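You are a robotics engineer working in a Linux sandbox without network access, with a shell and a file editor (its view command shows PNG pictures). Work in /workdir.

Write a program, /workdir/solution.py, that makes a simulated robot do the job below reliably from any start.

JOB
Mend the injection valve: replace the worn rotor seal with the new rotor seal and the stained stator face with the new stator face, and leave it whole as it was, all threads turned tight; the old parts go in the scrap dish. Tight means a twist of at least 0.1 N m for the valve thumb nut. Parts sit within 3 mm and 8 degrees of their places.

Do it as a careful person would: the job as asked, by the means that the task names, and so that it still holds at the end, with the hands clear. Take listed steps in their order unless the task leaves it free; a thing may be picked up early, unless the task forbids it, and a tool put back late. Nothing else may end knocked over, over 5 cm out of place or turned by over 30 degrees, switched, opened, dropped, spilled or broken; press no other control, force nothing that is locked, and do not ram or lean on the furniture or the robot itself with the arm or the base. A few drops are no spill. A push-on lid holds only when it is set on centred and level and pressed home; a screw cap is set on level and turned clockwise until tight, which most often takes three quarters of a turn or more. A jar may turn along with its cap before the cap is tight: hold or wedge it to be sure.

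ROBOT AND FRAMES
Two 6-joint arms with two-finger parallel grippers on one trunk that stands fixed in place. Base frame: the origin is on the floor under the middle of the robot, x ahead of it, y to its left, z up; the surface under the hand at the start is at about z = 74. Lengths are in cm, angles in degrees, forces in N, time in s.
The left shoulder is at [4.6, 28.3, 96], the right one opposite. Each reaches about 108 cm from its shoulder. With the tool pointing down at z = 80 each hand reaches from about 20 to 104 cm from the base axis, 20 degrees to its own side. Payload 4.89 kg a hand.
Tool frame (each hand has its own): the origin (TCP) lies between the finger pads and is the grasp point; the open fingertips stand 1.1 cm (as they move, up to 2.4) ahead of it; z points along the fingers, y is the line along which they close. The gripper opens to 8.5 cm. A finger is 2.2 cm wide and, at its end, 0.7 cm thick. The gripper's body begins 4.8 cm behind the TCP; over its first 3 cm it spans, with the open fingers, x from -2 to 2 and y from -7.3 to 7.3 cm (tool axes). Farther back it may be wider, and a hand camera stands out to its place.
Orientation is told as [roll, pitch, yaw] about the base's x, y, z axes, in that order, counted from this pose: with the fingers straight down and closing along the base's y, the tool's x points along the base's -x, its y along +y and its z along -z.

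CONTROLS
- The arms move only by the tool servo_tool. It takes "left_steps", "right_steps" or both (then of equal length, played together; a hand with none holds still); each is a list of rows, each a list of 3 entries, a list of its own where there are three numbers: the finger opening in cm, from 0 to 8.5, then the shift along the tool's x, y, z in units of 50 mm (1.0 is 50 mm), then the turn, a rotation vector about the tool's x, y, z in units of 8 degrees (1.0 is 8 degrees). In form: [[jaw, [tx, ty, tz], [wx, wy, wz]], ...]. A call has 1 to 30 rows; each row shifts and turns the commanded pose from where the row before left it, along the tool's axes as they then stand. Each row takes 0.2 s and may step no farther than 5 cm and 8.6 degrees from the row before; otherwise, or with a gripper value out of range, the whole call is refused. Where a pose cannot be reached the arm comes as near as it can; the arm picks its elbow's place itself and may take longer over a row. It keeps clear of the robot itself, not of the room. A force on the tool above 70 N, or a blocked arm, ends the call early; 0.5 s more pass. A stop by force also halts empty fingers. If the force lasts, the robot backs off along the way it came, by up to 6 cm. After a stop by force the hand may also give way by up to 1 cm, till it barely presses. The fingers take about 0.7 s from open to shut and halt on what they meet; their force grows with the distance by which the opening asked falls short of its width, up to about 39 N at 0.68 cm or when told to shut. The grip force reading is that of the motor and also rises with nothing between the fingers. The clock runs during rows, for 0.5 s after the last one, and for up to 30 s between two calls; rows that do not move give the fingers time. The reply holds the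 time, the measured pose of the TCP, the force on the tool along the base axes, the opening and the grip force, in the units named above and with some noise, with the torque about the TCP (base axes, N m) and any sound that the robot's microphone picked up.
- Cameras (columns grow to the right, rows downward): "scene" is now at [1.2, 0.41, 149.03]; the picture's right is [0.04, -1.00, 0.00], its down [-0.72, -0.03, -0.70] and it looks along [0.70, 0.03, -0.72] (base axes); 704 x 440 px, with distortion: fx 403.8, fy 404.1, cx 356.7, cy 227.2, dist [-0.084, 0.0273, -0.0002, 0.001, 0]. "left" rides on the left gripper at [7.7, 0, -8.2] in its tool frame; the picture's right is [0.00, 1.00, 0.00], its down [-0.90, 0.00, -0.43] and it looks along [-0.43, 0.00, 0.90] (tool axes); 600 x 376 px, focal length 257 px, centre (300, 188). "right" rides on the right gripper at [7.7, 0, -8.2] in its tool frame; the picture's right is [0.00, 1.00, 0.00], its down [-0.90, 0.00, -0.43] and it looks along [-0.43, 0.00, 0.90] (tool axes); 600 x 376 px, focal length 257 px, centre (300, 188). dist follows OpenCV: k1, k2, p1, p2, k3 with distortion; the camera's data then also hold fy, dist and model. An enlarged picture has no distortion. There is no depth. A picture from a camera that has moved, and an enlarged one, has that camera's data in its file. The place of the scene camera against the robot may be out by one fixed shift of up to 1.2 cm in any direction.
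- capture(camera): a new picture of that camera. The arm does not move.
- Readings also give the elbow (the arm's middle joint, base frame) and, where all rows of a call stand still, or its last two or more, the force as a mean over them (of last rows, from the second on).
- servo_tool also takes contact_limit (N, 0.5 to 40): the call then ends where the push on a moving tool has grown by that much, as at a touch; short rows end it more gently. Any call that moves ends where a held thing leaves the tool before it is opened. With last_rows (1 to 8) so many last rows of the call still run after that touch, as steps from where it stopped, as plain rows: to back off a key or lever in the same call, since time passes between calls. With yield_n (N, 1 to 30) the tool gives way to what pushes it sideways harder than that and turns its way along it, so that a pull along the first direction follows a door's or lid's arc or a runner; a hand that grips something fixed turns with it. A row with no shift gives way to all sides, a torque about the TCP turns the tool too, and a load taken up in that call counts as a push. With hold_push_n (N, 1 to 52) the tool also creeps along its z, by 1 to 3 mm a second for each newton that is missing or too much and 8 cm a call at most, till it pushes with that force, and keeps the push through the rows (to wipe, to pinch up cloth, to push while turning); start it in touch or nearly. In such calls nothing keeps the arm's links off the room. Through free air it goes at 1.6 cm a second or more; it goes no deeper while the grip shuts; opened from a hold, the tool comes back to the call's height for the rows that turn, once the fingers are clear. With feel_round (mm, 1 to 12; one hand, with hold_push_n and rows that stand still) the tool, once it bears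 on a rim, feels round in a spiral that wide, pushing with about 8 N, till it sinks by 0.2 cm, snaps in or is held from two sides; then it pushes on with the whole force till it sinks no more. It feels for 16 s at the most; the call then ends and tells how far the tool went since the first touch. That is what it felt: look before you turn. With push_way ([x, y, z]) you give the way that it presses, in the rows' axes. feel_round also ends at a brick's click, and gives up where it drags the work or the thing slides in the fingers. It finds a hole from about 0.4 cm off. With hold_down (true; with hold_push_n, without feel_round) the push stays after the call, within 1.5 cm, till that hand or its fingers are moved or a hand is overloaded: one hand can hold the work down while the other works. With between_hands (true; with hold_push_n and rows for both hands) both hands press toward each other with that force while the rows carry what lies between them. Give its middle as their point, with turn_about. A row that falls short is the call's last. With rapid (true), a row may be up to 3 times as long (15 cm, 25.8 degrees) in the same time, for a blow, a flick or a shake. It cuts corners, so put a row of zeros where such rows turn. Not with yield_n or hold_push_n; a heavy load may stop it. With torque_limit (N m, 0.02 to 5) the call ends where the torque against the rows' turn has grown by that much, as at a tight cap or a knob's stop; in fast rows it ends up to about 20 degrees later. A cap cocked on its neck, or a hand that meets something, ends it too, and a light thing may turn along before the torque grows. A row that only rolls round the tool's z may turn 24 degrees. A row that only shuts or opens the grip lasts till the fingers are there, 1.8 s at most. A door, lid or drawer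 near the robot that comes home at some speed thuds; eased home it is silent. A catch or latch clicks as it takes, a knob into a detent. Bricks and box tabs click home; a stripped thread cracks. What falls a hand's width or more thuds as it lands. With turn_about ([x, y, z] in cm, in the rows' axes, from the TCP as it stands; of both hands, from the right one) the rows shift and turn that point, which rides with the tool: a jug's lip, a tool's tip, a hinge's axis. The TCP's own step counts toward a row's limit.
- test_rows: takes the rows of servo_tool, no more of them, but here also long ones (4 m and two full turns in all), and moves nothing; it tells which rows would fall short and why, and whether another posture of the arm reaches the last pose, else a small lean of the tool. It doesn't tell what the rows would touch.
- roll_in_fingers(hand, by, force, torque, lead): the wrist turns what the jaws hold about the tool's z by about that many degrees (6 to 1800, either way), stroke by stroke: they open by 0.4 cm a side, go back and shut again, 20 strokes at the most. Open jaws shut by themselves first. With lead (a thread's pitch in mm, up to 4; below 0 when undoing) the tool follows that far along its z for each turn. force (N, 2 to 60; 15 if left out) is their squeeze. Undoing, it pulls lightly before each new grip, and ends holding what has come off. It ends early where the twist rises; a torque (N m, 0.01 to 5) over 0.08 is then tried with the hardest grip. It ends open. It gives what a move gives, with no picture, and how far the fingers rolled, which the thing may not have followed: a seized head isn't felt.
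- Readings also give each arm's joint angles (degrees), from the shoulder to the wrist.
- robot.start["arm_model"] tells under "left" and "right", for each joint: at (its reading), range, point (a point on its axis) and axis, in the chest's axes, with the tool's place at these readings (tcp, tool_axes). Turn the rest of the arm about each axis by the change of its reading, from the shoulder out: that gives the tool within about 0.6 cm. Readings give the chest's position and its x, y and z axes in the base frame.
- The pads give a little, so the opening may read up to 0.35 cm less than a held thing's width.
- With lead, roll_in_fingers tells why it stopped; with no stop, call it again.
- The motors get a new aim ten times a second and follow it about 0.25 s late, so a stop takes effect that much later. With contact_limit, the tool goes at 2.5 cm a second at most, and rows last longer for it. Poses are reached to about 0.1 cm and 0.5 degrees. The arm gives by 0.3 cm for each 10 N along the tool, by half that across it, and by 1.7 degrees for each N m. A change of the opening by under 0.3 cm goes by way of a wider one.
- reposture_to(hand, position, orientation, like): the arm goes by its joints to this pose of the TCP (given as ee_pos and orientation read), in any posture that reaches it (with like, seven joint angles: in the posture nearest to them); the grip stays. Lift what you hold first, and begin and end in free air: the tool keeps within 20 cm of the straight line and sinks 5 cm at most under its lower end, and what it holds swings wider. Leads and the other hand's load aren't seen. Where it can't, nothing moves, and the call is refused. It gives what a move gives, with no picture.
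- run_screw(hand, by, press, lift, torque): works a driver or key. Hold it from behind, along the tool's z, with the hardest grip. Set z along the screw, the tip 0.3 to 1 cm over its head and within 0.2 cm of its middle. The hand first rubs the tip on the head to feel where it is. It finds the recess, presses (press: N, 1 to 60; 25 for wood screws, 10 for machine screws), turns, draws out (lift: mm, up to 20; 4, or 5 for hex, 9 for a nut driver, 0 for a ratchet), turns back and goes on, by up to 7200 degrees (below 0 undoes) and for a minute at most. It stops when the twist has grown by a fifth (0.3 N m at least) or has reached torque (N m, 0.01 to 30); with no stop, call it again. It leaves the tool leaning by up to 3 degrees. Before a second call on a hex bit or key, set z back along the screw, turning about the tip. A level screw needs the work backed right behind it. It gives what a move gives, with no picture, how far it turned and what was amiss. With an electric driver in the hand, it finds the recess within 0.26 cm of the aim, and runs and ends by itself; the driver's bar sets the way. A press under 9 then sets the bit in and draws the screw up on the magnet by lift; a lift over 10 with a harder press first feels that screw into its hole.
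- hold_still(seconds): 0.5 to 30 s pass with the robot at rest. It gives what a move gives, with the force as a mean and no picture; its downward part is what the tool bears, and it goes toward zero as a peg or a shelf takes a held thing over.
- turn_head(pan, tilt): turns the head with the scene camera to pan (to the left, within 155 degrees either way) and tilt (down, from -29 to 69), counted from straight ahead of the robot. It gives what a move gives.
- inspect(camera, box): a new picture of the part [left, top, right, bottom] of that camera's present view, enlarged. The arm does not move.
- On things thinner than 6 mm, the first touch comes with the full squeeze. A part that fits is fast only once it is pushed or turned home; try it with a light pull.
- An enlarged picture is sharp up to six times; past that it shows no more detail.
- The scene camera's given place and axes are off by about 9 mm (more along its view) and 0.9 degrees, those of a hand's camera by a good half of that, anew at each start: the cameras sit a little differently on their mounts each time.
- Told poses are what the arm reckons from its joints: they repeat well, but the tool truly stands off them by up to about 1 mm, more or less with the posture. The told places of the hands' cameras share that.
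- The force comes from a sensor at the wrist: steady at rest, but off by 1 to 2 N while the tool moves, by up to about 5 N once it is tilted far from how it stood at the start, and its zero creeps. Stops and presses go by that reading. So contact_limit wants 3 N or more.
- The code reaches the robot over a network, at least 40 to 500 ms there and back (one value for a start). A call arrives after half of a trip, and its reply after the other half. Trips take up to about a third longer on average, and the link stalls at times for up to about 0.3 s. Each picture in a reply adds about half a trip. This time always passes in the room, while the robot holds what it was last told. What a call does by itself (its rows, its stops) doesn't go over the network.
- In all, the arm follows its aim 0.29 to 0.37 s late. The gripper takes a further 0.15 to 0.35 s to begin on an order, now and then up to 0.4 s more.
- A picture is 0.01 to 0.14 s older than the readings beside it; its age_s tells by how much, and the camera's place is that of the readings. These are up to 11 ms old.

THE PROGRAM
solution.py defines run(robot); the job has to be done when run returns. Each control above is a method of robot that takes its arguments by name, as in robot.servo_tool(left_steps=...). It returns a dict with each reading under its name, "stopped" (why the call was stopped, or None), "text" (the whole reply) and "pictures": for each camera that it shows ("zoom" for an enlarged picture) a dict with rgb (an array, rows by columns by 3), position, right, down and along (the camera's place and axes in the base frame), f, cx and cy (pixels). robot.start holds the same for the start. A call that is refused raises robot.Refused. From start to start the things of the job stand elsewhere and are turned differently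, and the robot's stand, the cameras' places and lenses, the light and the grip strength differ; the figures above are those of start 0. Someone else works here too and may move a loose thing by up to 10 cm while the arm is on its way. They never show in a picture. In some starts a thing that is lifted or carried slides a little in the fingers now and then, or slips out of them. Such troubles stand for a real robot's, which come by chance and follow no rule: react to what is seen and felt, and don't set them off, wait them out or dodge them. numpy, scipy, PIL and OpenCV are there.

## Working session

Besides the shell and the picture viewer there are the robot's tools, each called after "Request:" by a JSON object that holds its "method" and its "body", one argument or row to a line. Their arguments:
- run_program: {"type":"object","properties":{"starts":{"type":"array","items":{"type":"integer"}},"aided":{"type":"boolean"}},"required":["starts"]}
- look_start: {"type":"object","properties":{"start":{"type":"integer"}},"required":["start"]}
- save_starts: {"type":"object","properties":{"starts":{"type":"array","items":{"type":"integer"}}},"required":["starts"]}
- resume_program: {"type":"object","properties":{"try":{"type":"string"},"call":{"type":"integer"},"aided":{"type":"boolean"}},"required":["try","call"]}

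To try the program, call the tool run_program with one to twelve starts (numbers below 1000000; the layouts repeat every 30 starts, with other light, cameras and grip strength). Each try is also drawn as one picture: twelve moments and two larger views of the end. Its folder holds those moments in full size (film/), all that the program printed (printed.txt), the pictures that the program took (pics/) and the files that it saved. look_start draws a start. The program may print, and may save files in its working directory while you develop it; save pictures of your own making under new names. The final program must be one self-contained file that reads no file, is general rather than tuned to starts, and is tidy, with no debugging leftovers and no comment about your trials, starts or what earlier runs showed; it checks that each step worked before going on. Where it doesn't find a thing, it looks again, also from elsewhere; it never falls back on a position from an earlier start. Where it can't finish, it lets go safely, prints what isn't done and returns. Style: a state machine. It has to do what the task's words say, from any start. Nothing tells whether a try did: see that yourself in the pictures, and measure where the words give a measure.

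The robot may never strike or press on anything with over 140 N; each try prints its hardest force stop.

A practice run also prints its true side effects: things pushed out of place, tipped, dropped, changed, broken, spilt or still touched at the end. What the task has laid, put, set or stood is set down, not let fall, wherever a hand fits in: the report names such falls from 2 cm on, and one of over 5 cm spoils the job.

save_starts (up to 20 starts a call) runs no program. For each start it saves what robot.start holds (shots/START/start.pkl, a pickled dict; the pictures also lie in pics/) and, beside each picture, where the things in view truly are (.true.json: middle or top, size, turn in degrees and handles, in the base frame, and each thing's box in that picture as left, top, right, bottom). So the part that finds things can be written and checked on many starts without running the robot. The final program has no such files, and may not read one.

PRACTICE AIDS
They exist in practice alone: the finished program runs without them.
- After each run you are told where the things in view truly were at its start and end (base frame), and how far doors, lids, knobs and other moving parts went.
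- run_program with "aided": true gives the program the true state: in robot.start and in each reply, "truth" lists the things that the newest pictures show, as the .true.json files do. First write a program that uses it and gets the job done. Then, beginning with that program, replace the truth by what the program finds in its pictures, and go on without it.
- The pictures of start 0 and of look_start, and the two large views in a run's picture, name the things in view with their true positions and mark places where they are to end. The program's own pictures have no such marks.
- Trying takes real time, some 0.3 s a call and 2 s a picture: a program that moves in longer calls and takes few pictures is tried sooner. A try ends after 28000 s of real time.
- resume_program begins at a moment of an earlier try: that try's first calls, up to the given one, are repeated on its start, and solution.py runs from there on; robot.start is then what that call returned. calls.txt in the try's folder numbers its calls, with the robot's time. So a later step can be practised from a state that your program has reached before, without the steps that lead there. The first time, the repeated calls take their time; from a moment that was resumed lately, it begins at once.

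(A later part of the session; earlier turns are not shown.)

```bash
    """The state machine. Each state is a method that returns the next state."""

    def __init__(self, robot):
        self.robot = robot
        self.left, self.right = self.arms = [Arm(robot, side) for side in ("left", "right")]
        self.arm = self.part = self.goal = None
        self.valve = self.tray = self.dish = self.scene = None
        self.scene_fix = np.zeros(6)
        self.floor = TABLE_HEIGHT + TRAY_THICKNESS
        self.setbacks = {}

        face_seat = upright([0, 0, -STATOR.height])
        seal_seat = upright([0, 0, BODY_TOP + NEW_SEAL.height])
        self.nuts = [Part(f"{which} thumb nut", NUT, upright([side * STUD_OFFSET, 0, NUT.height]), "valve")
                     for which, side in (("first", 1), ("second", -1))]
        self.stator = Part("stator", STATOR, upright([0, 0, 0]), "valve")
        self.old_face = Part("stained stator face", OLD_FACE, face_seat, "valve")
        self.old_seal = Part("worn rotor seal", OLD_SEAL, seal_seat, "valve")
        self.new_seal = Part("new rotor seal", NEW_SEAL, seal_seat, "loose")
        self.new_face = Part("new stator face", NEW_FACE, face_seat, "loose")
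        self.parts = [*self.nuts, self.stator, self.old_face, self.old_seal, self.new_seal, self.new_face]
        self.steps = ([(part, "loose") for part in (*self.nuts, self.stator)]
                      + [(part, "dish") for part in (self.old_face, self.old_seal)]
                      + [(part, "valve") for part in (self.new_seal, self.new_face, self.stator, *self.nuts)])

    def run(self):
        state = self.survey
        while state:
            log("STATE", state.__name__, self.part and self.part.name, self.arm and self.arm.side)  #DBG
            try:
                state = state()
            except (Setback, self.robot.Refused) as trouble:
                state = self.after_setback(trouble)
            except Hopeless as trouble:
                state = self.give_up(trouble)

    # ------------------------------------------------------------ what is where

    @property
    def cruise(self):
        """TCP height at which the hand and its load clear the valve."""
        return self.floor - TRAY_FLOOR + NUT.height + 3.6

    def seat_of(self, part, arm):
        return arm.valve @ part.seat

    def ground(self, point):
        """Height of what a part lying here rests on."""
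        if Block(self.valve, 0, np.divide(PLATE_SIZE, 2)).level_distance(point) < 0:
            return self.valve.p[2] + PLATE_TOP
        if Block(self.dish, 0, np.divide(DISH_SIZE, 2)).level_distance(point) < 0:
            return self.floor + DISH_FLOOR
        if Block(self.tray, 0, np.divide(TRAY_SIZE, 2)).level_distance(point) < 0:
            return self.floor
        return self.floor - TRAY_THICKNESS

    def blocks(self, but=None):
        """Everything that the hand must keep clear of."""
        z = self.valve.p[2]
        blocks = [Block(self.valve, z + NUT.height, rounding=3.1),
                  Block(self.valve, z + COLLAR_TOP, rounding=4.0),
                  Block(self.valve, z + PLATE_TOP, np.divide(PLATE_SIZE, 2))]
        blocks += walls(self.dish, DISH_SIZE, 0.8, self.floor + DISH_RIM)
        blocks += walls(self.tray, TRAY_SIZE, 0.6, self.floor + 0.4)
        for behind in (1.5, 4.0, 6.5, 9.0, 11.5, 14.0):     # the leaflet leans back behind the tray
            blocks.append(Block(self.tray @ upright([0, -(TRAY_SIZE[1] / 2 + behind + 10), 0]),
                                self.floor + 1.8 * behind + 2, (35, 10)))
        for part in self.parts:
            if part is not but and part.where in ("loose", "dish") and part.pose:
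                blocks.append(Block(part.pose, part.pose.p[2], rounding=part.shape.radius))
        return blocks

    def on_bench(self, points, margin=12.0):
        """Whether points lie on or near the tray, and in front of the leaflet."""
        local = (points - self.tray.p) @ self.tray.R
        return ((np.abs(local[..., 0]) < TRAY_SIZE[0] / 2 + margin)
                & (local[..., 1] < TRAY_SIZE[1] / 2 + margin) & (local[..., 1] > -TRAY_SIZE[1] / 2 - 1))

    def behind_valve(self, view, points):
        """Whether the valve's column stands between the camera and these points."""
        rays = points - view.eye
        top = max((self.valve.p[2] + NUT.height + 0.3 - view.eye[2]) / rays[..., 2].mean(), 0)
        along = ((self.valve.p - view.eye)[:2] * rays[..., :2]).sum(-1) / (rays[..., :2] ** 2).sum(-1)
        nearest = view.eye + np.clip(along, top, 1)[..., None] * rays
        return np.linalg.norm((nearest - self.valve.p)[..., :2], axis=-1) < 3.5

    # ------------------------------------------------------------ shared moves

    def park(self, arm):
        if not arm.parked:
            arm.travel(tool_down([42, np.copysign(45, arm.base[1]), 103], 0), self.cruise, OPEN)
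            arm.parked = True

    def use(self, arm):
        """Make this the working arm, with the other one out of the way."""
        for other in self.arms:
            if other is not arm:
                self.park(other)
        self.arm = arm
        return arm

    def serves(self, arm, place, part):
        """Whether the arm can work at the valve, at the dish or at a point of the bench."""
        if isinstance(place, str):
            if place == "loose":
                return True
            if place == "valve":
                return arm.ceiling(self.seat_of(part, arm).p) >= self.cruise
            return arm.ceiling(self.dish_spot(part)) >= self.floor + 9
        return arm.ceiling(place) >= self.floor + 7

    def choose_arm(self, part, goal):
        """An arm that reaches the part, and its goal too if there is one that does."""
        source = "valve" if part.where == "valve" else part.pose.p
        able = [arm for arm in self.arms if self.serves(arm, source, part)]
        if not able:
            raise Hopeless(f"the {part.name} is out of reach")
        return max(able, key=lambda arm: (self.serves(arm, goal, part),
                                          arm.ceiling(self.valve.p) + 4 * (arm is self.arm)))

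    def best_tool(self, arm, point, opening, part, yaws=None, liked=None):
        """The pose at this point, fingers down, with the most room round the hand."""
        blocks = self.blocks(part)
        liked = arm.plane(point) if liked is None else liked
        tools = [tool_down(point, yaw) for yaw in (np.arange(0, 360, 10.0) if yaws is None else yaws)]
        rated = [(min(clearance(tool, opening, blocks), 1.5), tool) for tool in tools if arm.reaches(tool)]
        if not rated:
            return -9.0, None
        return max(rated, key=lambda item: item[0] - 0.002 * abs(wrap(yaw_of(item[1]) - liked)))

    def scene_view(self, point, half):
        return enlarged(self.robot, "scene", View(self.scene, self.scene_fix), point, half, self.scene_fix)

    def tray_views(self):
        return [self.scene_view(self.tray.place([side * 17, 0, 0]), 23) for side in (1, -1)]

    def look_for(self, arm, shape, guess, half, freedoms=SLIDE, rises=(0.0,)):
        """The shape's pose near a guess in a new picture of the hand's camera, or None."""
        view = arm.zoom(guess.p, shape.radius + half + 0.3)
        for pose, share, marks in spot(view, shape, guess, half, rises, freedoms):
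            like = top_likeness(view, shape, pose)
            log("  look", np.round(pose.p, 2), "off", np.round(pose.p - guess.p, 2), "spin %.1f tilt %.1f share %.2f marks %.2f like %.2f" % (pose.spin, pose.tilt, share, marks, like))  #DBG
            if share > 0.42 and like > 0.45 and (marks > 0.12 or not shape.marks or shape.mark_shade < 0):
                return pose
        return None

    def seated(self, arm, part):
        """The part's pose if the camera shows it in its place on the valve, else None."""
        seat = self.seat_of(part, arm)
        pose = self.look_for(arm, part.shape, seat, 0.8, LOOSE if part.shape.radius > 2 else SLIDE)
        if pose and apart(pose.p, seat.p) < 0.22 and abs(pose.p[2] - seat.p[2]) < 0.2 and pose.tilt < 3:
            return pose
        return None

    def grasp(self, arm, part, pose):
        """Shut the fingers on the part and make sure that it is between them."""
        arm.set_jaw(0)
        if abs(arm.opening - 2 * part.shape.radius + 0.08) > 0.3:
            found = arm.opening
            arm.set_jaw(2 * part.shape.radius + GRASP_SLACK)
            raise Setback(f"the fingers shut to {found:.1f} cm on the {part.name}")
        part.grip = arm.tool.inverse() @ pose
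        part.grip.p[1] = 0.0
        arm.load = part

    # ------------------------------------------------------------ states: finding the job

    def survey(self):
        """Find tray, valve and dish with the scene camera."""
        for arm in self.arms:
            self.park(arm)
        pan, tilt = self.robot.start["head pan, tilt"]
        for pan_by, tilt_by in ((0, 0), (-pan, 0), (20, 3), (-20, 3), (0, 12), (0, -12)):
            if pan_by or tilt_by:
                self.robot.turn_head(pan=pan + pan_by, tilt=tilt + tilt_by)
            self.scene = pictured(self.robot.capture(camera="scene"))["pictures"]["scene"]
            if self.find_bench():
                return self.calibrate_hands
        raise Hopeless("the valve, its tray and the scrap dish were not all found")

    def find_bench(self):
        whole = View(self.scene)
        outlines = [outline(whole, patch, self.floor) for patch in patches(is_blue(whole.image), 3000)]
        trays = [pose for pose, size in outlines if np.abs(size - TRAY_SIZE).max() < 7]
        if not trays:
            return False
        self.tray = trays[0]
        valves, dishes = [], []
        for view in [self.scene_view(self.tray.p, 18)] + self.tray_views():
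            dishes += self.dishes_in(view)
        view = self.scene_view(self.tray.p, 36)
        level = upright(at_height(self.tray.p, self.floor - TRAY_FLOOR + NUT.height), self.tray.spin)
        for _, nut in sightings(view, NUT, level, np.divide(TRAY_SIZE, 2), self.on_bench):
            guess = upright(nut - NUT.height * UP)
            valves += spot(self.scene_view(guess.p, 6), STATOR, guess, 3.5, (-1.0, 0.0, 1.0))[:1]
        log("  bench", self.tray.p, self.tray.spin, [(v[0].p, v[0].spin, v[1:]) for v in valves], [d.p for d in dishes])  #DBG
        valves = [found for found in valves if found[1] > 0.45 and found[2] > 0.1]
        if not valves or not dishes:
            return False
        pose = max(valves, key=lambda found: found[1] + found[2])[0]
        eye = whole.eye
        point = eye + (pose.p - eye) * (self.floor - TRAY_FLOOR - eye[2]) / (pose.p[2] - eye[2])
        self.valve, self.dish = upright(point, pose.spin % 180), dishes[0]
        return True

    def dishes_in(self, view):
        found = [outline(view, patch, self.floor + DISH_RIM - 0.3) for patch in patches(is_red(view.image), 1500)]
        return [pose for pose, size in found if np.abs(size - DISH_SIZE).max() < 1.8]

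    def calibrate_hands(self):
        """Find each hand camera's true mount, and with it the valve's exact pose."""
        for arm in sorted(self.arms, key=lambda arm: arm.ceiling(self.valve.p)):
            if arm.valve is None:
                self.calibrate_hand(self.use(arm))
        return self.next_step

    def calibrate_hand(self, arm):
        valve, views, poses = self.valve, [], []
        along = arm.plane(valve.p)
        for ahead, aside, rise, wrist in ((-2, 0, 10, 0), (-1, 4, 6.5, 0), (-1, -4, 6.5, 0), (0, 0, 5.5, -90),
                                          (0, 0, 7.5, -155), (0, 0, 5.5, 0), (0, 0, 5.5, 100)):
            point = arm.within_reach(valve.p + turn(UP, along) @ [ahead, aside, rise])
            arm.travel(tool_down(point, arm.plane(point) + wrist), self.cruise, OPEN)
            half = 2.0 if poses else 4.5
            view = arm.zoom(valve.p, STATOR.radius + half)
            pose, share, marks = spot(view, STATOR, valve, half, np.arange(-2.4, 2.5, 0.6), LOOSE)[0]
            log("  calib", np.round(pose.p, 2), "%.1f %.1f %.2f %.2f" % (pose.spin, pose.tilt, share, marks))  #DBG
            if share > 0.65 and marks > 0.12 and pose.tilt < 6:
                if not poses:
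                    valve = upright(at_height(pose.p, valve.p[2]), pose.spin % 180)
                views.append(view)
                poses.append(pose)
        if len(views) < 5:
            raise Setback(f"the {arm.side} camera did not see the stator well")
        fix, valve, miss = calibrate(views, STATOR, poses, valve.p[2])
        if miss > 0.03:
            raise Setback(f"the views of the {arm.side} camera do not agree")
        if arm.ceiling(valve.p) > self.cruise + 0.5:
            fix, valve, _ = calibrate(views, STATOR, poses, self.feel_height(arm, valve))
        arm.fix, arm.valve = fix, upright(valve.p, valve.spin % 180)
        log("  fix", np.round(fix[:3], 2), np.round(np.degrees(fix[3:]), 2), np.round(valve.p, 2), valve.spin, miss)  #DBG
        self.adopt(arm.valve)

    def feel_height(self, arm, valve):
        """Height of the stator's top, from a touch of the shut fingers on a nut."""
        top = min((valve.place(nut.seat.p) for nut in self.nuts), key=lambda p: apart(p, arm.base))
        touch = tool_down(top + fingertip(0) * UP, yaw_of(arm.aim))
        arm.travel(raised(touch, 1.2), self.cruise, 0)
        if not arm.feel(raised(touch, -1.2), 3, 0.1):
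            raise Setback("no thumb nut was felt")
        z = arm.tool.p[2] - fingertip(0) - NUT.height
        arm.move(raised(arm.aim, 1.2))
        return z

    def adopt(self, valve):
        """Take over the valve's exact pose, and shift what the scene camera showed along with it."""
        shift = valve.p - self.valve.p
        self.scene_fix[:3] += Arm.camera_of(self.scene).R.T @ shift
        self.tray, self.dish = (Pose(pose.p + shift, pose.R) for pose in (self.tray, self.dish))
        self.valve, self.floor = valve, valve.p[2] + TRAY_FLOOR

    # ------------------------------------------------------------ states: deciding

    def next_step(self):
        while self.steps and self.steps[0][0].where == self.steps[0][1]:
            self.steps.pop(0)
        if not self.steps:
            return self.finish
        self.part, self.goal = self.steps[0]
        if self.part.where == "hand":
            return self.deliver
        if self.part.where != "valve":
            return self.pick_up if self.part.pose else self.search
        self.use(self.choose_arm(self.part, self.goal))
        return self.unscrew if self.part.shape is NUT else self.lift_off

    def deliver(self):
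        if self.goal == "loose" or not self.serves(self.arm, self.goal, self.part):
            return self.lay_aside
        return self.discard if self.goal == "dish" else self.fit

    def after_setback(self, trouble):
        log("SETBACK", trouble)  #DBG
        print("setback:", trouble)
        count = self.setbacks[len(self.steps)] = self.setbacks.get(len(self.steps), 0) + 1
        if count > TRIES:
            return self.give_up(trouble)
        for arm in self.arms:
            arm.reading = self.robot.hold_still(seconds=0.5)
            arm.aim = arm.tool
        if isinstance(trouble, Dropped):
            part, self.arm.load = self.arm.load, None
            part.where, part.pose = "loose", None
            raise SystemExit  #DBG
        if self.valve is None:
            return self.survey
        return self.calibrate_hands

    # ------------------------------------------------------------ states: taking apart

    def over_nut(self, arm, nut, wrist, rise):
        point = self.seat_of(nut, arm).p + (grasp_height(NUT) + rise) * UP
        return tool_down(point, arm.plane(point) + wrist)

    def unscrew(self):
        """Turn the nut anticlockwise stroke by stroke until a light pull lifts it."""
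        arm, nut = self.arm, self.part
        arm.travel(self.over_nut(arm, nut, -STROKE / 2, 2.8), self.cruise, 2 * NUT.radius + 1.0)
        if not self.look_for(arm, NUT, self.seat_of(nut, arm), 0.8):
            raise Setback(f"the {nut.name} is not seen on its stud")
        rise = 0.0
        arm.settle(self.over_nut(arm, nut, -STROKE / 2, 2.0))
        if arm.feel(self.over_nut(arm, nut, -STROKE / 2, rise), 8):
            raise Setback(f"the fingers met something at the {nut.name}")
        for _ in range(16):
            self.grasp(arm, nut, raised(self.seat_of(nut, arm), rise))
            arm.play(arm.roll_rows(-STROKE))
            rise += NUT_PITCH * STROKE / 360
            before = arm.tool.p[2]
            arm.play(arm.rows_to(raised(arm.aim, 0.55), 0.3) + arm.jaw_rows(0, 2))
            if arm.tool.p[2] - before > 0.33:
                break
            arm.load = None
            arm.play(arm.rows_to(self.over_nut(arm, nut, STROKE / 2, rise), 0.6))
            arm.play(arm.jaw_rows(2 * NUT.radius + 0.9) + arm.roll_rows(STROKE))
        else:
            raise Hopeless(f"the {nut.name} does not come off")
        nut.where = "hand"
        arm.move(Pose(at_height(arm.aim.p, self.cruise), arm.aim.R), 0.5)
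        return self.deliver

    def stud_free_yaws(self, arm, part):
        """The seal sits between the studs, so the fingers must close across them."""
        if part.shape.radius > STUD_OFFSET:
            return None
        return [arm.valve.spin, arm.valve.spin + 180]

    def lift_off(self):
        """Take the topmost part and draw it up off the studs."""
        arm, part = self.arm, self.part
        if self.goal == "dish" and part is self.old_face:
            self.look_at_dish()
        seat, opening = self.seat_of(part, arm), 2 * part.shape.radius + GRASP_SLACK
        yaws = self.stud_free_yaws(arm, part) or [arm.valve.spin - 90]
        tool = min((tool_down(seat.p + grasp_height(part.shape) * UP, yaw) for yaw in yaws),
                   key=lambda tool: abs(arm.wrist(tool)))
        arm.travel(Pose(at_height(tool.p, self.cruise), tool.R), self.cruise, opening)
        pose = self.seated(arm, part)
        if not pose:
            raise Setback(f"the {part.name} is not seen on the valve")
        if part is self.old_seal:
            self.new_seal.seat = upright(part.seat.p, pose.spin - arm.valve.spin)
        arm.settle(raised(tool, part.shape.height + 0.3))
        if arm.feel(tool, 8):
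            raise Setback(f"the fingers met something at the {part.name}")
        self.grasp(arm, part, upright(seat.p, pose.spin if part is self.old_seal else seat.spin))
        part.where = "hand"
        if arm.feel(Pose(at_height(arm.aim.p, self.cruise), arm.aim.R), 20):
            raise Setback(f"the {part.name} sticks")
        return self.deliver

    # ------------------------------------------------------------ states: setting down

    def holding(self, part, point, yaw):
        """The tool pose, at this yaw, that has the held part level with its top at the point."""
        spin = (tool_down(point, yaw) @ part.grip).spin
        return upright(point, spin) @ part.grip.inverse()

    def set_down(self, arm, part, point, yaw):
        """Lower the held part until it stands with its top at the point, and let go."""
        tool = self.holding(part, point, yaw)
        arm.travel(raised(tool, 3.0), self.cruise)
        touched = arm.feel(raised(tool, 0.5), 5) or arm.feel(raised(tool, -0.9), 3, 0.12)
        if not touched or arm.tool.p[2] > tool.p[2] + 0.9:
            arm.move(raised(tool, 3.0))
            raise Setback(f"the {part.name} did not come to stand")
        part.pose = upright(point, (arm.tool @ part.grip).spin)
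        part.where = "loose"
        arm.let_go()
        arm.move(raised(arm.aim, min(6.0, arm.ceiling(arm.aim.p) - arm.aim.p[2])))

    def lay_aside(self):
        """Stand the held part on a clear piece of the tray."""
        arm, part = self.arm, self.part
        shape, step = part.shape, 0.5
        clear = False
        for view in [arm.capture()] + self.tray_views():
            image, points = view.flattened(self.tray, np.divide(TRAY_SIZE, 2), step)
            clear |= is_blue(image) & view.shows(points)
        clear = cv2.morphologyEx(clear.astype(np.uint8), cv2.MORPH_CLOSE, np.ones((2, 2), np.uint8))
        for block in self.blocks(part):
            clear[block.level_distance(points) < 0] = 0
        room = cv2.distanceTransform(np.pad(clear, 1), cv2.DIST_L2, 5)[1:-1, 1:-1] * step - shape.radius
        away = np.linalg.norm((points - self.valve.p)[..., :2], axis=-1)
        behind = np.maximum(0, (points - self.valve.p)[..., 0])
        merit = 6 * np.minimum(room, 3.5) - away - 2 * behind
        takers = [other for other in self.arms if self.serves(other, self.goal, part)]
        for pixel, _ in peaks(np.where(room > 1.0, merit, -999).astype(np.float32) + 200, 2, 400):
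            point = at_height(points[pixel], self.floor + shape.height)
            if room[pixel] <= 1.0:
                break
            if all(self.serves(other, point + 3 * heading(bearing(point - other.base)), part)
                   for other in ([arm] if arm in takers else [arm] + takers[:1])):
                space, tool = self.best_tool(arm, point + grasp_height(shape) * UP, 2 * shape.radius + GRASP_SLACK,
                                             part, liked=yaw_of(arm.aim))
                if space > 0.8:
                    self.set_down(arm, part, point, yaw_of(tool))
                    return self.next_step
        raise Setback(f"no room for the {part.name}")

    def look_at_dish(self):
        arm = self.use(max(self.arms, key=lambda arm: arm.ceiling(self.dish.p)))
        point = arm.within_reach(at_height(self.dish.p, self.cruise + 2))
        arm.travel(tool_down(point, arm.plane(point)), self.cruise, OPEN)
        found = self.dishes_in(arm.capture()) or [pose for view in self.tray_views() for pose in self.dishes_in(view)]
        if not found:
            raise Setback("the scrap dish is not seen")
        log("  dish", found[0].p, found[0].spin, "was", self.dish.p)  #DBG
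        self.dish = found[0]

    def dish_spot(self, part):
        along = -1.4 if part is self.old_face else 4.0
        return at_height(self.dish.place([along, 0, 0]), self.floor + DISH_FLOOR + part.shape.height)

    def discard(self):
        """Set the old part down in the scrap dish."""
        arm, part = self.arm, self.part
        point = self.dish_spot(part)
        space, tool = self.best_tool(arm, point + grasp_height(part.shape) * UP, 2 * part.shape.radius + 1.0,
                                     part, liked=yaw_of(arm.aim))
        log("  space", space)  #DBG
        self.set_down(arm, part, point, yaw_of(tool))
        self.look_for(arm, part.shape, part.pose, 1.5)
        part.where = "dish"
        return self.next_step

    # ------------------------------------------------------------ states: fetching

    def search(self):
        """Look over the bench for a loose part, from the head and then from the hands."""
        part = self.part
        area = upright(at_height(self.tray.p, self.floor + part.shape.height), self.tray.spin)

        def best_in(view):
            found = sightings(view, part.shape, area, np.divide(TRAY_SIZE, 2) + 12,
                              lambda points: self.on_bench(points) & ~self.behind_valve(view, points))
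            log("  sightings", [(round(s, 2), np.round(p, 1)) for s, p in found])  #DBG
            return found

        found = [item for view in self.tray_views() for item in best_in(view)]
        for along, across in ((14, 0), (-14, 0), (20, 10), (-20, 10), (0, -6)):
            if found and max(score for score, _ in found) > 1.4:
                break
            point = at_height(self.tray.place([along, across, 0]), self.cruise + 8)
            arm = self.use(max(self.arms, key=lambda arm: arm.ceiling(point)))
            arm.travel(tool_down(arm.within_reach(point), 0), self.cruise, OPEN)
            found += best_in(arm.capture())
        if not found:
            raise Setback(f"the {part.name} is not seen")
        part.pose = upright(max(found, key=lambda item: item[0])[1])
        return self.pick_up

    def pick_up(self):
        """Look at a loose part from close by, and take it."""
        part, shape = self.part, self.part.shape
        arm = self.use(self.choose_arm(part, self.goal))
        opening = 2 * shape.radius + GRASP_SLACK
        pose = upright(at_height(part.pose.p, self.ground(part.pose.p) + shape.height), part.pose.spin)
        tool = None
        for attempt in range(4):
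            yaws = None
            if shape is NEW_SEAL and attempt:
                turned = pose.spin - part.seat.spin
                yaws = [turned + 60 * k + slack for k in range(6) for slack in (0, -8, 8, -15, 15)]
            point = pose.p + grasp_height(shape) * UP
            if attempt == 1 or tool is None:
                liked = None if tool is None else yaw_of(tool)
                space, tool = self.best_tool(arm, point, opening, part, yaws, liked)
                log("  space", space, tool and yaw_of(tool))  #DBG
                if tool is None:
                    raise Setback(f"the {part.name} is out of reach")
            tool = Pose(point, tool.R)
            hover = raised(tool, min(shape.height + 3.5, arm.ceiling(point) - point[2]))
            if attempt and angle_between(arm.aim, hover) < 1 and apart(arm.aim.p, hover.p) < 0.25:
                break
            near = clearance(hover, OPEN + 6, self.blocks(part)) > 4 and apart(arm.aim.p, hover.p) < 5
            arm.travel(hover if attempt else raised(hover, 0 if space > 1.4 else 3),
                       hover.p[2] if near else self.cruise, opening)
            pose = self.look_for(arm, shape, pose, 1.5 if attempt else 3.5)
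            if pose is None:
                part.pose = None
                raise Setback(f"the {part.name} is not where it was")
            part.pose = pose
        arm.settle(raised(tool, shape.height))
        if arm.feel(tool, 6):
            arm.move(hover)
            raise Setback(f"the fingers met something at the {part.name}")
        self.grasp(arm, part, pose)
        part.where = "hand"
        return self.deliver

    # ------------------------------------------------------------ states: building up

    def measure_grip(self, arm, part):
        """See how the part sits in the fingers now."""
        shape = part.shape
        view = arm.zoom((arm.tool @ part.grip).p, shape.radius + 1.0)
        tool = arm.tool_in(view)
        guess = tool @ part.grip
        for name, freedoms in (("loose", LOOSE), ("slide", SLIDE)):  #DBG
            pose, share, marks = spot(view, shape, guess, 0.8, (0.0,), freedoms)[0]  #DBG
            log("  grip", name, np.round((tool.inverse() @ pose).p - part.grip.p, 2), "spin %.1f tilt %.1f share %.2f marks %.2f" % (wrap(pose.spin - guess.spin, shape.period), pose.tilt, share, marks))  #DBG
        pose, share, marks = spot(view, shape, guess, 0.8, (0.0,), LOOSE if shape.radius > 2 else SLIDE)[0]
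        if share < 0.42:
            raise Setback(f"the {part.name} is not seen well in the fingers")
        spin = guess.spin + wrap(pose.spin - guess.spin, shape.period) if shape.marks else guess.spin
        pose.R = pose.R @ turn(UP, spin - pose.spin)
        part.grip = tool.inverse() @ pose

    def fit(self):
        """Bring the held part over its studs or peg and lower it into its place."""
        arm, part, shape = self.arm, self.part, self.part.shape
        seat = self.seat_of(part, arm)
        if shape is NUT:
            seat = upright(seat.p, (self.over_nut(arm, part, STROKE / 2, 0) @ part.grip).spin)
        else:
            seats = [seat @ upright(STILL, spin) for spin in np.arange(0, 360, shape.period)]
            seats = [s for s in seats if arm.reaches(s @ part.grip.inverse())]
            if shape is NEW_SEAL:
                seat = min(seats, key=lambda s: abs(wrap(yaw_of(s @ part.grip.inverse()) - arm.valve.spin, 180)))
            else:
                seat = seats[0]
        mouth = arm.valve.p[2] + (PEG_TIP if shape is NEW_SEAL else STUD_TIP) + shape.height - seat.p[2]
        above = arm.valve.p[2] + STUD_TIP + shape.height - seat.p[2] + 0.5
        arm.travel(raised(seat @ part.grip.inverse(), above), self.cruise)
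        self.measure_grip(arm, part)
        tool = seat @ part.grip.inverse()
        if shape is NEW_SEAL:
            arm.settle(raised(tool, above))
            if arm.feel(raised(tool, mouth + 0.6), 5):
                raise Setback(f"the {part.name} met a stud")
        arm.settle(raised(tool, mouth + 0.3))
        if shape is NUT:
            return self.screw_on
        arm.feel(raised(tool, mouth - 0.5), 6, 0.1) or arm.feel(raised(tool, 0.5), 10, 0.35) or arm.feel(raised(tool, -0.5), 6, 0.12)
        left = (arm.tool @ part.grip).p[2] - seat.p[2]
        log("  fit left", left)  #DBG
        if left > 0.25:
            arm.move(raised(tool, above))
            raise Setback(f"the {part.name} stopped {left:.1f} cm short of its place")
        arm.let_go()
        arm.move(Pose(at_height(arm.aim.p, self.cruise), arm.aim.R), 2.0)
        if not self.seated(arm, part):
            raise Hopeless(f"the {part.name} is not seen in its place")
        part.where = "valve"
        return self.next_step

    def screw_on(self):
        """Set the nut on its stud and turn it clockwise until it is tight."""
        arm, nut = self.arm, self.part
        seat = self.seat_of(nut, arm)
        arm.feel(raised(arm.aim, -1.8), 4, 0.1)
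        rise = (arm.tool @ nut.grip).p[2] - seat.p[2]
        log("  nut rise", rise)  #DBG
        if rise > 1.0:
            arm.move(raised(arm.aim, 1.0))
            raise Setback(f"the {nut.name} did not go onto its stud")
        for stroke in range(12):
            arm.play(arm.rows_to(raised(arm.aim, -0.12), 0.3))
            stopped = arm.play(arm.roll_rows(STROKE, 23.5 if rise > 0.2 else 8), torque_limit=0.12)
            log("  screw", stroke, rise, stopped, arm.read("moment"))  #DBG
            if stopped:
                break
            rise -= NUT_PITCH * STROKE / 360
            arm.load = None
            arm.play(arm.jaw_rows(2 * NUT.radius + 0.9) + arm.roll_rows(-STROKE))
            arm.settle(self.over_nut(arm, nut, STROKE / 2, rise), 0.06)
            self.grasp(arm, nut, raised(seat, rise))
            arm.zoom(seat.p, 3)  #DBG
        for k in range(6):  #DBG
            arm.play(arm.roll_rows(3, 1) + arm.jaw_rows(0, 3), torque_limit=0.1)  #DBG
            if abs(arm.read("moment")[2]) > TIGHT: break  #DBG
        arm.let_go(0.9)
        arm.move(Pose(at_height(arm.aim.p, self.cruise), arm.aim.R), 2.0)
        self.seated(arm, nut)
        nut.where = "valve"
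        return self.next_step

    # ------------------------------------------------------------ states: ending

    def finish(self):
        for arm in self.arms:
            self.park(arm)
        print("The valve is mended.")

    def give_up(self, trouble):
        print("Not finished:", trouble)
        log("GIVE UP", trouble)  #DBG


def run(robot):
    Mender(robot).run()
EOF
cat > src/b_zdebug.py <<'EOF'
_LOG = []  #DBG
_TRUTH = {}  #DBG
def log(*a):  #DBG
    with open("log.txt", "a") as f: f.write(" ".join(str(x) for x in a) + "\n")  #DBG
def trace(arm, rows, limits):  #DBG
    r, s = arm.reading, arm.side  #DBG
    extra = [l[:150] for l in r["text"].split("\n") if not l.startswith(("left_", "right_", "chest", "head", "time", "left joints", "right joints"))]  #DBG
    log("    .%s t%.0f n%d %s" % (s[0], r["time"], len(rows), "".join(k[0] + str(v) for k, v in limits.items())), r[s + "_ee_pos"], r[s + "_orientation"], "e", np.round(arm.tool.p - arm.aim.p, 2), "F", r[s + "_contact_force"], "Mz", r[s + "_moment"][2], "w", r[s + "_grip_width"], *extra)  #DBG
def pictured(r):  #DBG
    for t in r.get("truth", []):  #DBG
        if "centre" in t and ("seal" in t["name"] or "stator" in t["name"] or "nut" in t["name"]):  #DBG
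            line = "%s %s %s %s" % (t["name"], t["centre"], t["yaw"], t["tilt"])  #DBG
            if line not in _LOG: _LOG.append(line); log("      TRUE", line)  #DBG
    return r  #DBG
EOF
cat > build.sh <<'EOF'
#!/bin/bash
# ./build.sh [clean]
cd /workdir
if [ "$1" = clean ]; then cat src/*.py | grep -v '#DBG' | python3 -c "
import sys,re
s=sys.stdin.read()
s=re.sub(r'pictured\(((?:self\.)?robot\.\w+\([^()]*\))\)',r'\1',s)
sys.stdout.write(s)" > solution.py; else cat src/*.py > solution.py; fi
python3 -c "import ast;ast.parse(open('solution.py').read())" && wc -l solution.py
EOF
chmod +x build.sh; ./build.sh; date
```

```text
1352 solution.py
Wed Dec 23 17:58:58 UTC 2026
```

Request:
{"method": "run_program", "body": {
  "starts": [0,4,8],
  "aided": true
}}

```text
start 0: the program ran to its end; ended at 351 s after 217 calls; force stops 0; side effects: none; picture: runs/008_start0/film.png
truly, at the start (base frame, cm): new rotor seal middle [70.3, 14.9, 75.2], turned -44.0 degrees; new stator face middle [61.9, 6.8, 75.6], turned 148.0 degrees; valve stator middle [76.5, 0.0, 84.5], turned -90.0 degrees; valve thumb nut middle [76.5, 2.1, 86.4], turned -90.0 degrees; valve thumb nut middle [76.5, -2.1, 86.4], turned -90.0 degrees; stained stator face middle [76.5, 0.0, 82.6], turned -90.0 degrees; scrap dish top [81.0, -19.5, 75.0], turned -90.0 degrees
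truly, at the end (base frame, cm): new rotor seal middle [70.3, 14.9, 75.2], turned -44.0 degrees; new stator face middle [61.9, 6.8, 75.6], turned 148.0 degrees; valve stator middle [76.5, 0.1, 84.5], turned -90.0 degrees; valve thumb nut middle [65.9, 0.3, 75.5], turned 149.0 degrees; valve thumb nut middle [65.9, -4.8, 75.5], turned 102.0 degrees; stained stator face middle [76.5, 0.1, 82.6], turned -90.0 degrees; scrap dish top [81.0, -19.4, 75.0], turned -90.0 degrees; valve body middle [76.5, 0.1, 80.7], turned -90.0 degrees; valve kit tray middle [73.5, 0.0, 74.5], turned -90.0 degrees; injection valve leaflet middle [101.0, -1.7, 87.3], turned -90.0 degrees; scrap dish middle [81.0, -19.4, 75.8], turned -90.0 degrees
setback: the stator is not seen on the valve
setback: the stator is not seen on the valve
setback: the stator is not seen on the valve
setback: the stator is not seen on the valve
setback: the stator is not seen on the valve
setback: the stator is not seen on the valve
setback: the stator is not seen on the valve
setback: the stator is not seen on the valve
setback: the stator is not seen on the valve
setback: the stator is not seen on the valve
setback: the stator is not seen on the valve
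setback: the stator is not seen on the valve
setback: the stator is not seen on the valve
Not finished: the stator is not seen on the valve

start 4: the program ran to its end; ended at 303 s after 215 calls; force stops 0; side effects: none; picture: runs/008_start4/film.png
truly, at the start (base frame, cm): new rotor seal middle [73.4, 26.9, 75.2], turned 45.0 degrees; new stator face middle [72.1, 34.3, 75.6], turned -163.0 degrees; valve stator middle [81.5, 5.0, 84.5], turned -90.0 degrees; valve thumb nut middle [81.5, 7.1, 86.4], turned -90.0 degrees; valve thumb nut middle [81.5, 2.9, 86.4], turned -90.0 degrees; stained stator face middle [81.5, 5.0, 82.6], turned -90.0 degrees; scrap dish top [86.0, -14.5, 75.0], turned -90.0 degrees
truly, at the end (base frame, cm): valve stator middle [81.5, 4.9, 84.5], turned -90.0 degrees; valve thumb nut middle [71.3, 4.9, 75.5], turned 55.0 degrees; valve thumb nut middle [71.4, -0.1, 75.5], turned 67.0 degrees; stained stator face middle [81.5, 4.9, 82.6], turned -90.0 degrees; scrap dish top [86.0, -14.5, 75.0], turned -90.0 degrees; valve body middle [81.5, 4.9, 80.7], turned -90.0 degrees; valve kit tray middle [78.5, 5.0, 74.5], turned -90.0 degrees; injection valve leaflet middle [106.0, 5.0, 87.3], turned -90.0 degrees; scrap dish middle [86.0, -14.5, 75.8], turned -90.0 degrees
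setback: the stator is not seen on the valve
setback: the stator is not seen on the valve
setback: the stator is not seen on the valve
setback: the stator is not seen on the valve
setback: the stator is not seen on the valve
setback: the stator is not seen on the valve
setback: the stator is not seen on the valve
setback: the stator is not seen on the valve
setback: the stator is not seen on the valve
setback: the stator is not seen on the valve
setback: the stator is not seen on the valve
setback: the stator is not seen on the valve
setback: the stator is not seen on the valve
Not finished: the stator is not seen on the valve

start 8: the program ran to its end; ended at 385 s after 213 calls; force stops 0; side effects: none; picture: runs/008_start8/film.png
truly, at the start (base frame, cm): new rotor seal middle [75.8, -5.5, 75.2], turned 4.0 degrees; new stator face middle [57.9, 19.7, 75.6], turned 57.0 degrees; valve stator middle [66.5, -5.0, 84.5], turned -90.0 degrees; valve thumb nut middle [66.5, -2.9, 86.4], turned -90.0 degrees; valve thumb nut middle [66.5, -7.1, 86.4], turned -90.0 degrees; stained stator face middle [66.5, -5.0, 82.6], turned -90.0 degrees; scrap dish top [71.0, -24.5, 75.0], turned -90.0 degrees; scrap dish middle [71.0, -24.5, 75.8], turned -90.0 degrees; valve body middle [66.5, -5.0, 80.7], turned -90.0 degrees; valve kit tray middle [63.5, -5.0, 74.5], turned -90.0 degrees
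truly, at the end (base frame, cm): new rotor seal middle [75.9, -5.5, 75.2], turned 4.0 degrees; new stator face middle [57.9, 19.7, 75.6], turned 57.0 degrees; valve stator middle [66.6, -5.0, 84.5], turned -90.0 degrees; valve thumb nut middle [57.1, -5.2, 75.5], turned -4.0 degrees; valve thumb nut middle [57.2, -10.1, 75.5], turned 20.0 degrees; stained stator face middle [66.6, -5.0, 82.6], turned -90.0 degrees; scrap dish top [71.1, -24.5, 75.0], turned -90.0 degrees; valve body middle [66.6, -5.0, 80.7], turned -90.0 degrees; valve kit tray middle [63.6, -5.0, 74.5], turned -90.0 degrees; scrap dish middle [71.1, -24.5, 75.8], turned -90.0 degrees; injection valve leaflet middle [91.6, -4.3, 87.3], turned -91.0 degrees
setback: the stator is not seen on the valve
setback: the stator is not seen on the valve
setback: the stator is not seen on the valve
setback: the stator is not seen on the valve
setback: the stator is not seen on the valve
setback: the stator is not seen on the valve
setback: the stator is not seen on the valve
setback: the stator is not seen on the valve
setback: the stator is not seen on the valve
setback: the stator is not seen on the valve
setback: the stator is not seen on the valve
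setback: the stator is not seen on the valve
setback: the stator is not seen on the valve
Not finished: the stator is not seen on the valve
```

```bash
cd /workdir && ls && cat build.sh && cat src/a_head.py src/b_shapes.py src/b_zdebug.py
```

```text
build.sh
dev
mont.py
pics
runs
shots
solution.py
src
start0
#!/bin/bash
# ./build.sh [clean]
cd /workdir
if [ "$1" = clean ]; then cat src/*.py | grep -v '#DBG' | python3 -c "
import sys,re
s=sys.stdin.read()
s=re.sub(r'pictured\(((?:self\.)?robot\.\w+\([^()]*\))\)',r'\1',s)
sys.stdout.write(s)" > solution.py; else cat src/*.py > solution.py; fi
python3 -c "import ast;ast.parse(open('solution.py').read())" && wc -l solution.py
"""Mend the injection valve: take it apart, swap rotor seal and stator face, build it up again.

Lengths are in cm, angles in degrees, forces in N, all in the robot's base frame.
"""
from dataclasses import dataclass, field

import cv2
import numpy as np
from scipy.optimize import least_squares
from scipy.spatial.transform import Rotation

UP = np.array([0.0, 0.0, 1.0])


def turn(axis, degrees):
    return Rotation.from_rotvec(np.radians(degrees) * np.asarray(axis, float)).as_matrix()


def heading(degrees):
    """Level unit vector(s) at this angle from the base's x."""
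    a = np.radians(degrees)
    return np.stack([np.cos(a), np.sin(a), np.zeros_like(a)], -1)


def bearing(vector):
    return float(np.degrees(np.arctan2(vector[1], vector[0])))


def wrap(degrees, period=360.0):
    return (degrees + period / 2) % period - period / 2


def at_height(point, z):
    return np.array([point[0], point[1], z], float)


def apart(a, b):
    """Level distance between two points."""
    return float(np.hypot(a[0] - b[0], a[1] - b[1]))


@dataclass
class Pose:
    p: np.ndarray
    R: np.ndarray

    def __matmul__(self, other):
        return Pose(self.p + self.R @ other.p, self.R @ other.R)

    def inverse(self):
        return Pose(-self.R.T @ self.p, self.R.T)

    def place(self, points):
        return self.p + np.asarray(points) @ self.R.T

    @property
    def spin(self):
        return bearing(self.R[:, 0])

    @property
    def tilt(self):
        return float(np.degrees(np.arccos(np.clip(self.R[2, 2], -1, 1))))


def upright(point, spin=0.0):
    return Pose(np.array(point, float), turn(UP, spin))


# ---------------------------------------------------------------- the parts

@dataclass
class Shape:
    """A round part. Its frame is the middle of its top, z up, x through the stud holes."""
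    radius: float
    height: float
    finger_gap: float      # from its foot up to the fingertips that hold it
    colour: tuple          # of its top: log R/G, log B/G, log brightness over the tray's
    spread: tuple          # how far each of these may be out
    circles: list          # x, y, z, radius, kind of edge, weight; the top's rim comes first
    marks: tuple = ()      # angles of the marks that tell how it is turned
    mark_circle: float = 0.0
    mark_size: float = 0.0
    mark_span: float = 0.0
    mark_shade: float = 1.0    # 1 for dark marks, -1 for light ones
    thin_marks: bool = False
    period: float = 360.0

    @property
    def top_radius(self):
        return self.circles[0][3]


EDGE, BEVEL, DARK_SPOT, DARK_ARCS = range(4)


def rim(radius, weight=1.0, kind=EDGE):
    return [(0, 0, 0, radius, kind, weight)]


def dark_circles(angles, distance, radius, weight=1.0):
    return [(*(distance * heading(a)), radius, DARK_SPOT, weight) for a in angles]


STUD_OFFSET = 2.1
PORTS = (60, 90, 120, 240, 270, 300)
PIN_HOLES = dark_circles(range(0, 360, 60), 0.8, 0.06)
HOLES = dict(marks=(0, 180), mark_circle=STUD_OFFSET, mark_size=0.25, mark_span=14, period=180)
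GROOVES = dict(marks=(0, 120, 240), mark_circle=0.8, mark_size=0.2, mark_span=60, thin_marks=True,
               period=120)

STATOR = Shape(2.9, 1.9, 0.35, (-0.03, 0.03, 0.55), (0.12, 0.12, 0.7),
               rim(2.87, 0.5) + dark_circles(PORTS, 2.0, 0.36), PORTS, 2.0, 0.3, 18, period=180)
NEW_FACE = Shape(2.9, 2.0, 0.35, (-0.01, -0.02, 0.8), (0.08, 0.08, 0.5),
                 rim(2.89) + PIN_HOLES + dark_circles((0, 180), STUD_OFFSET, 0.32, 0.3), **HOLES)
OLD_FACE = Shape(2.9, 2.0, 0.35, (0.27, -0.32, 0.05), (0.2, 0.22, 0.6),
                 rim(2.89) + rim(1.18) + PIN_HOLES, **HOLES)
NEW_SEAL = Shape(1.4, 1.3, 0.25, (0.14, -0.24, 0.5), (0.12, 0.16, 0.7),
                 rim(1.35, 0.5, BEVEL) + rim(0.8, 1.5, DARK_ARCS), **GROOVES)
OLD_SEAL = Shape(1.4, 1.3, 0.25, (0.0, 0.02, -0.7), (0.1, 0.1, 0.55), rim(1.37), mark_shade=-1, **GROOVES)
NUT = Shape(1.0, 1.9, 0.45, (0.22, -0.8, 0.2), (0.25, 0.45, 1.2), rim(0.92, 1.0, BEVEL))
NUT_PITCH = 0.1

# Heights over the stator's top in the assembled valve.
STUD_TIP = 1.4
BODY_TOP = -3.9
PEG_TIP = -3.1
COLLAR_TOP = -7.0
PLATE_TOP = -9.3
TRAY_FLOOR = -10.9

TABLE_HEIGHT = 74.0
TRAY_THICKNESS = 0.6
TRAY_SIZE = (70.0, 32.0)
PLATE_SIZE = (15.0, 11.0)
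DISH_SIZE = (15.0, 11.0)
DISH_FLOOR = 0.4
DISH_RIM = 2.4


@dataclass
class Part:
    name: str
    shape: Shape
    seat: Pose             # its place in the valve's frame
    where: str             # "valve", "hand", "loose" or "dish"
    pose: Pose = None      # where it was last known to be
    grip: Pose = None      # its pose in the tool's frame while it is held


_LOG = []  #DBG
_TRUTH = {}  #DBG
def log(*a):  #DBG
    with open("log.txt", "a") as f: f.write(" ".join(str(x) for x in a) + "\n")  #DBG
def trace(arm, rows, limits):  #DBG
    r, s = arm.reading, arm.side  #DBG
    extra = [l[:150] for l in r["text"].split("\n") if not l.startswith(("left_", "right_", "chest", "head", "time", "left joints", "right joints"))]  #DBG
    log("    .%s t%.0f n%d %s" % (s[0], r["time"], len(rows), "".join(k[0] + str(v) for k, v in limits.items())), r[s + "_ee_pos"], r[s + "_orientation"], "e", np.round(arm.tool.p - arm.aim.p, 2), "F", r[s + "_contact_force"], "Mz", r[s + "_moment"][2], "w", r[s + "_grip_width"], *extra)  #DBG
def pictured(r):  #DBG
    for t in r.get("truth", []):  #DBG
        if "centre" in t and ("seal" in t["name"] or "stator" in t["name"] or "nut" in t["name"]):  #DBG
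            line = "%s %s %s %s" % (t["name"], t["centre"], t["yaw"], t["tilt"])  #DBG
            if line not in _LOG: _LOG.append(line); log("      TRUE", line)  #DBG
    return r  #DBG
```

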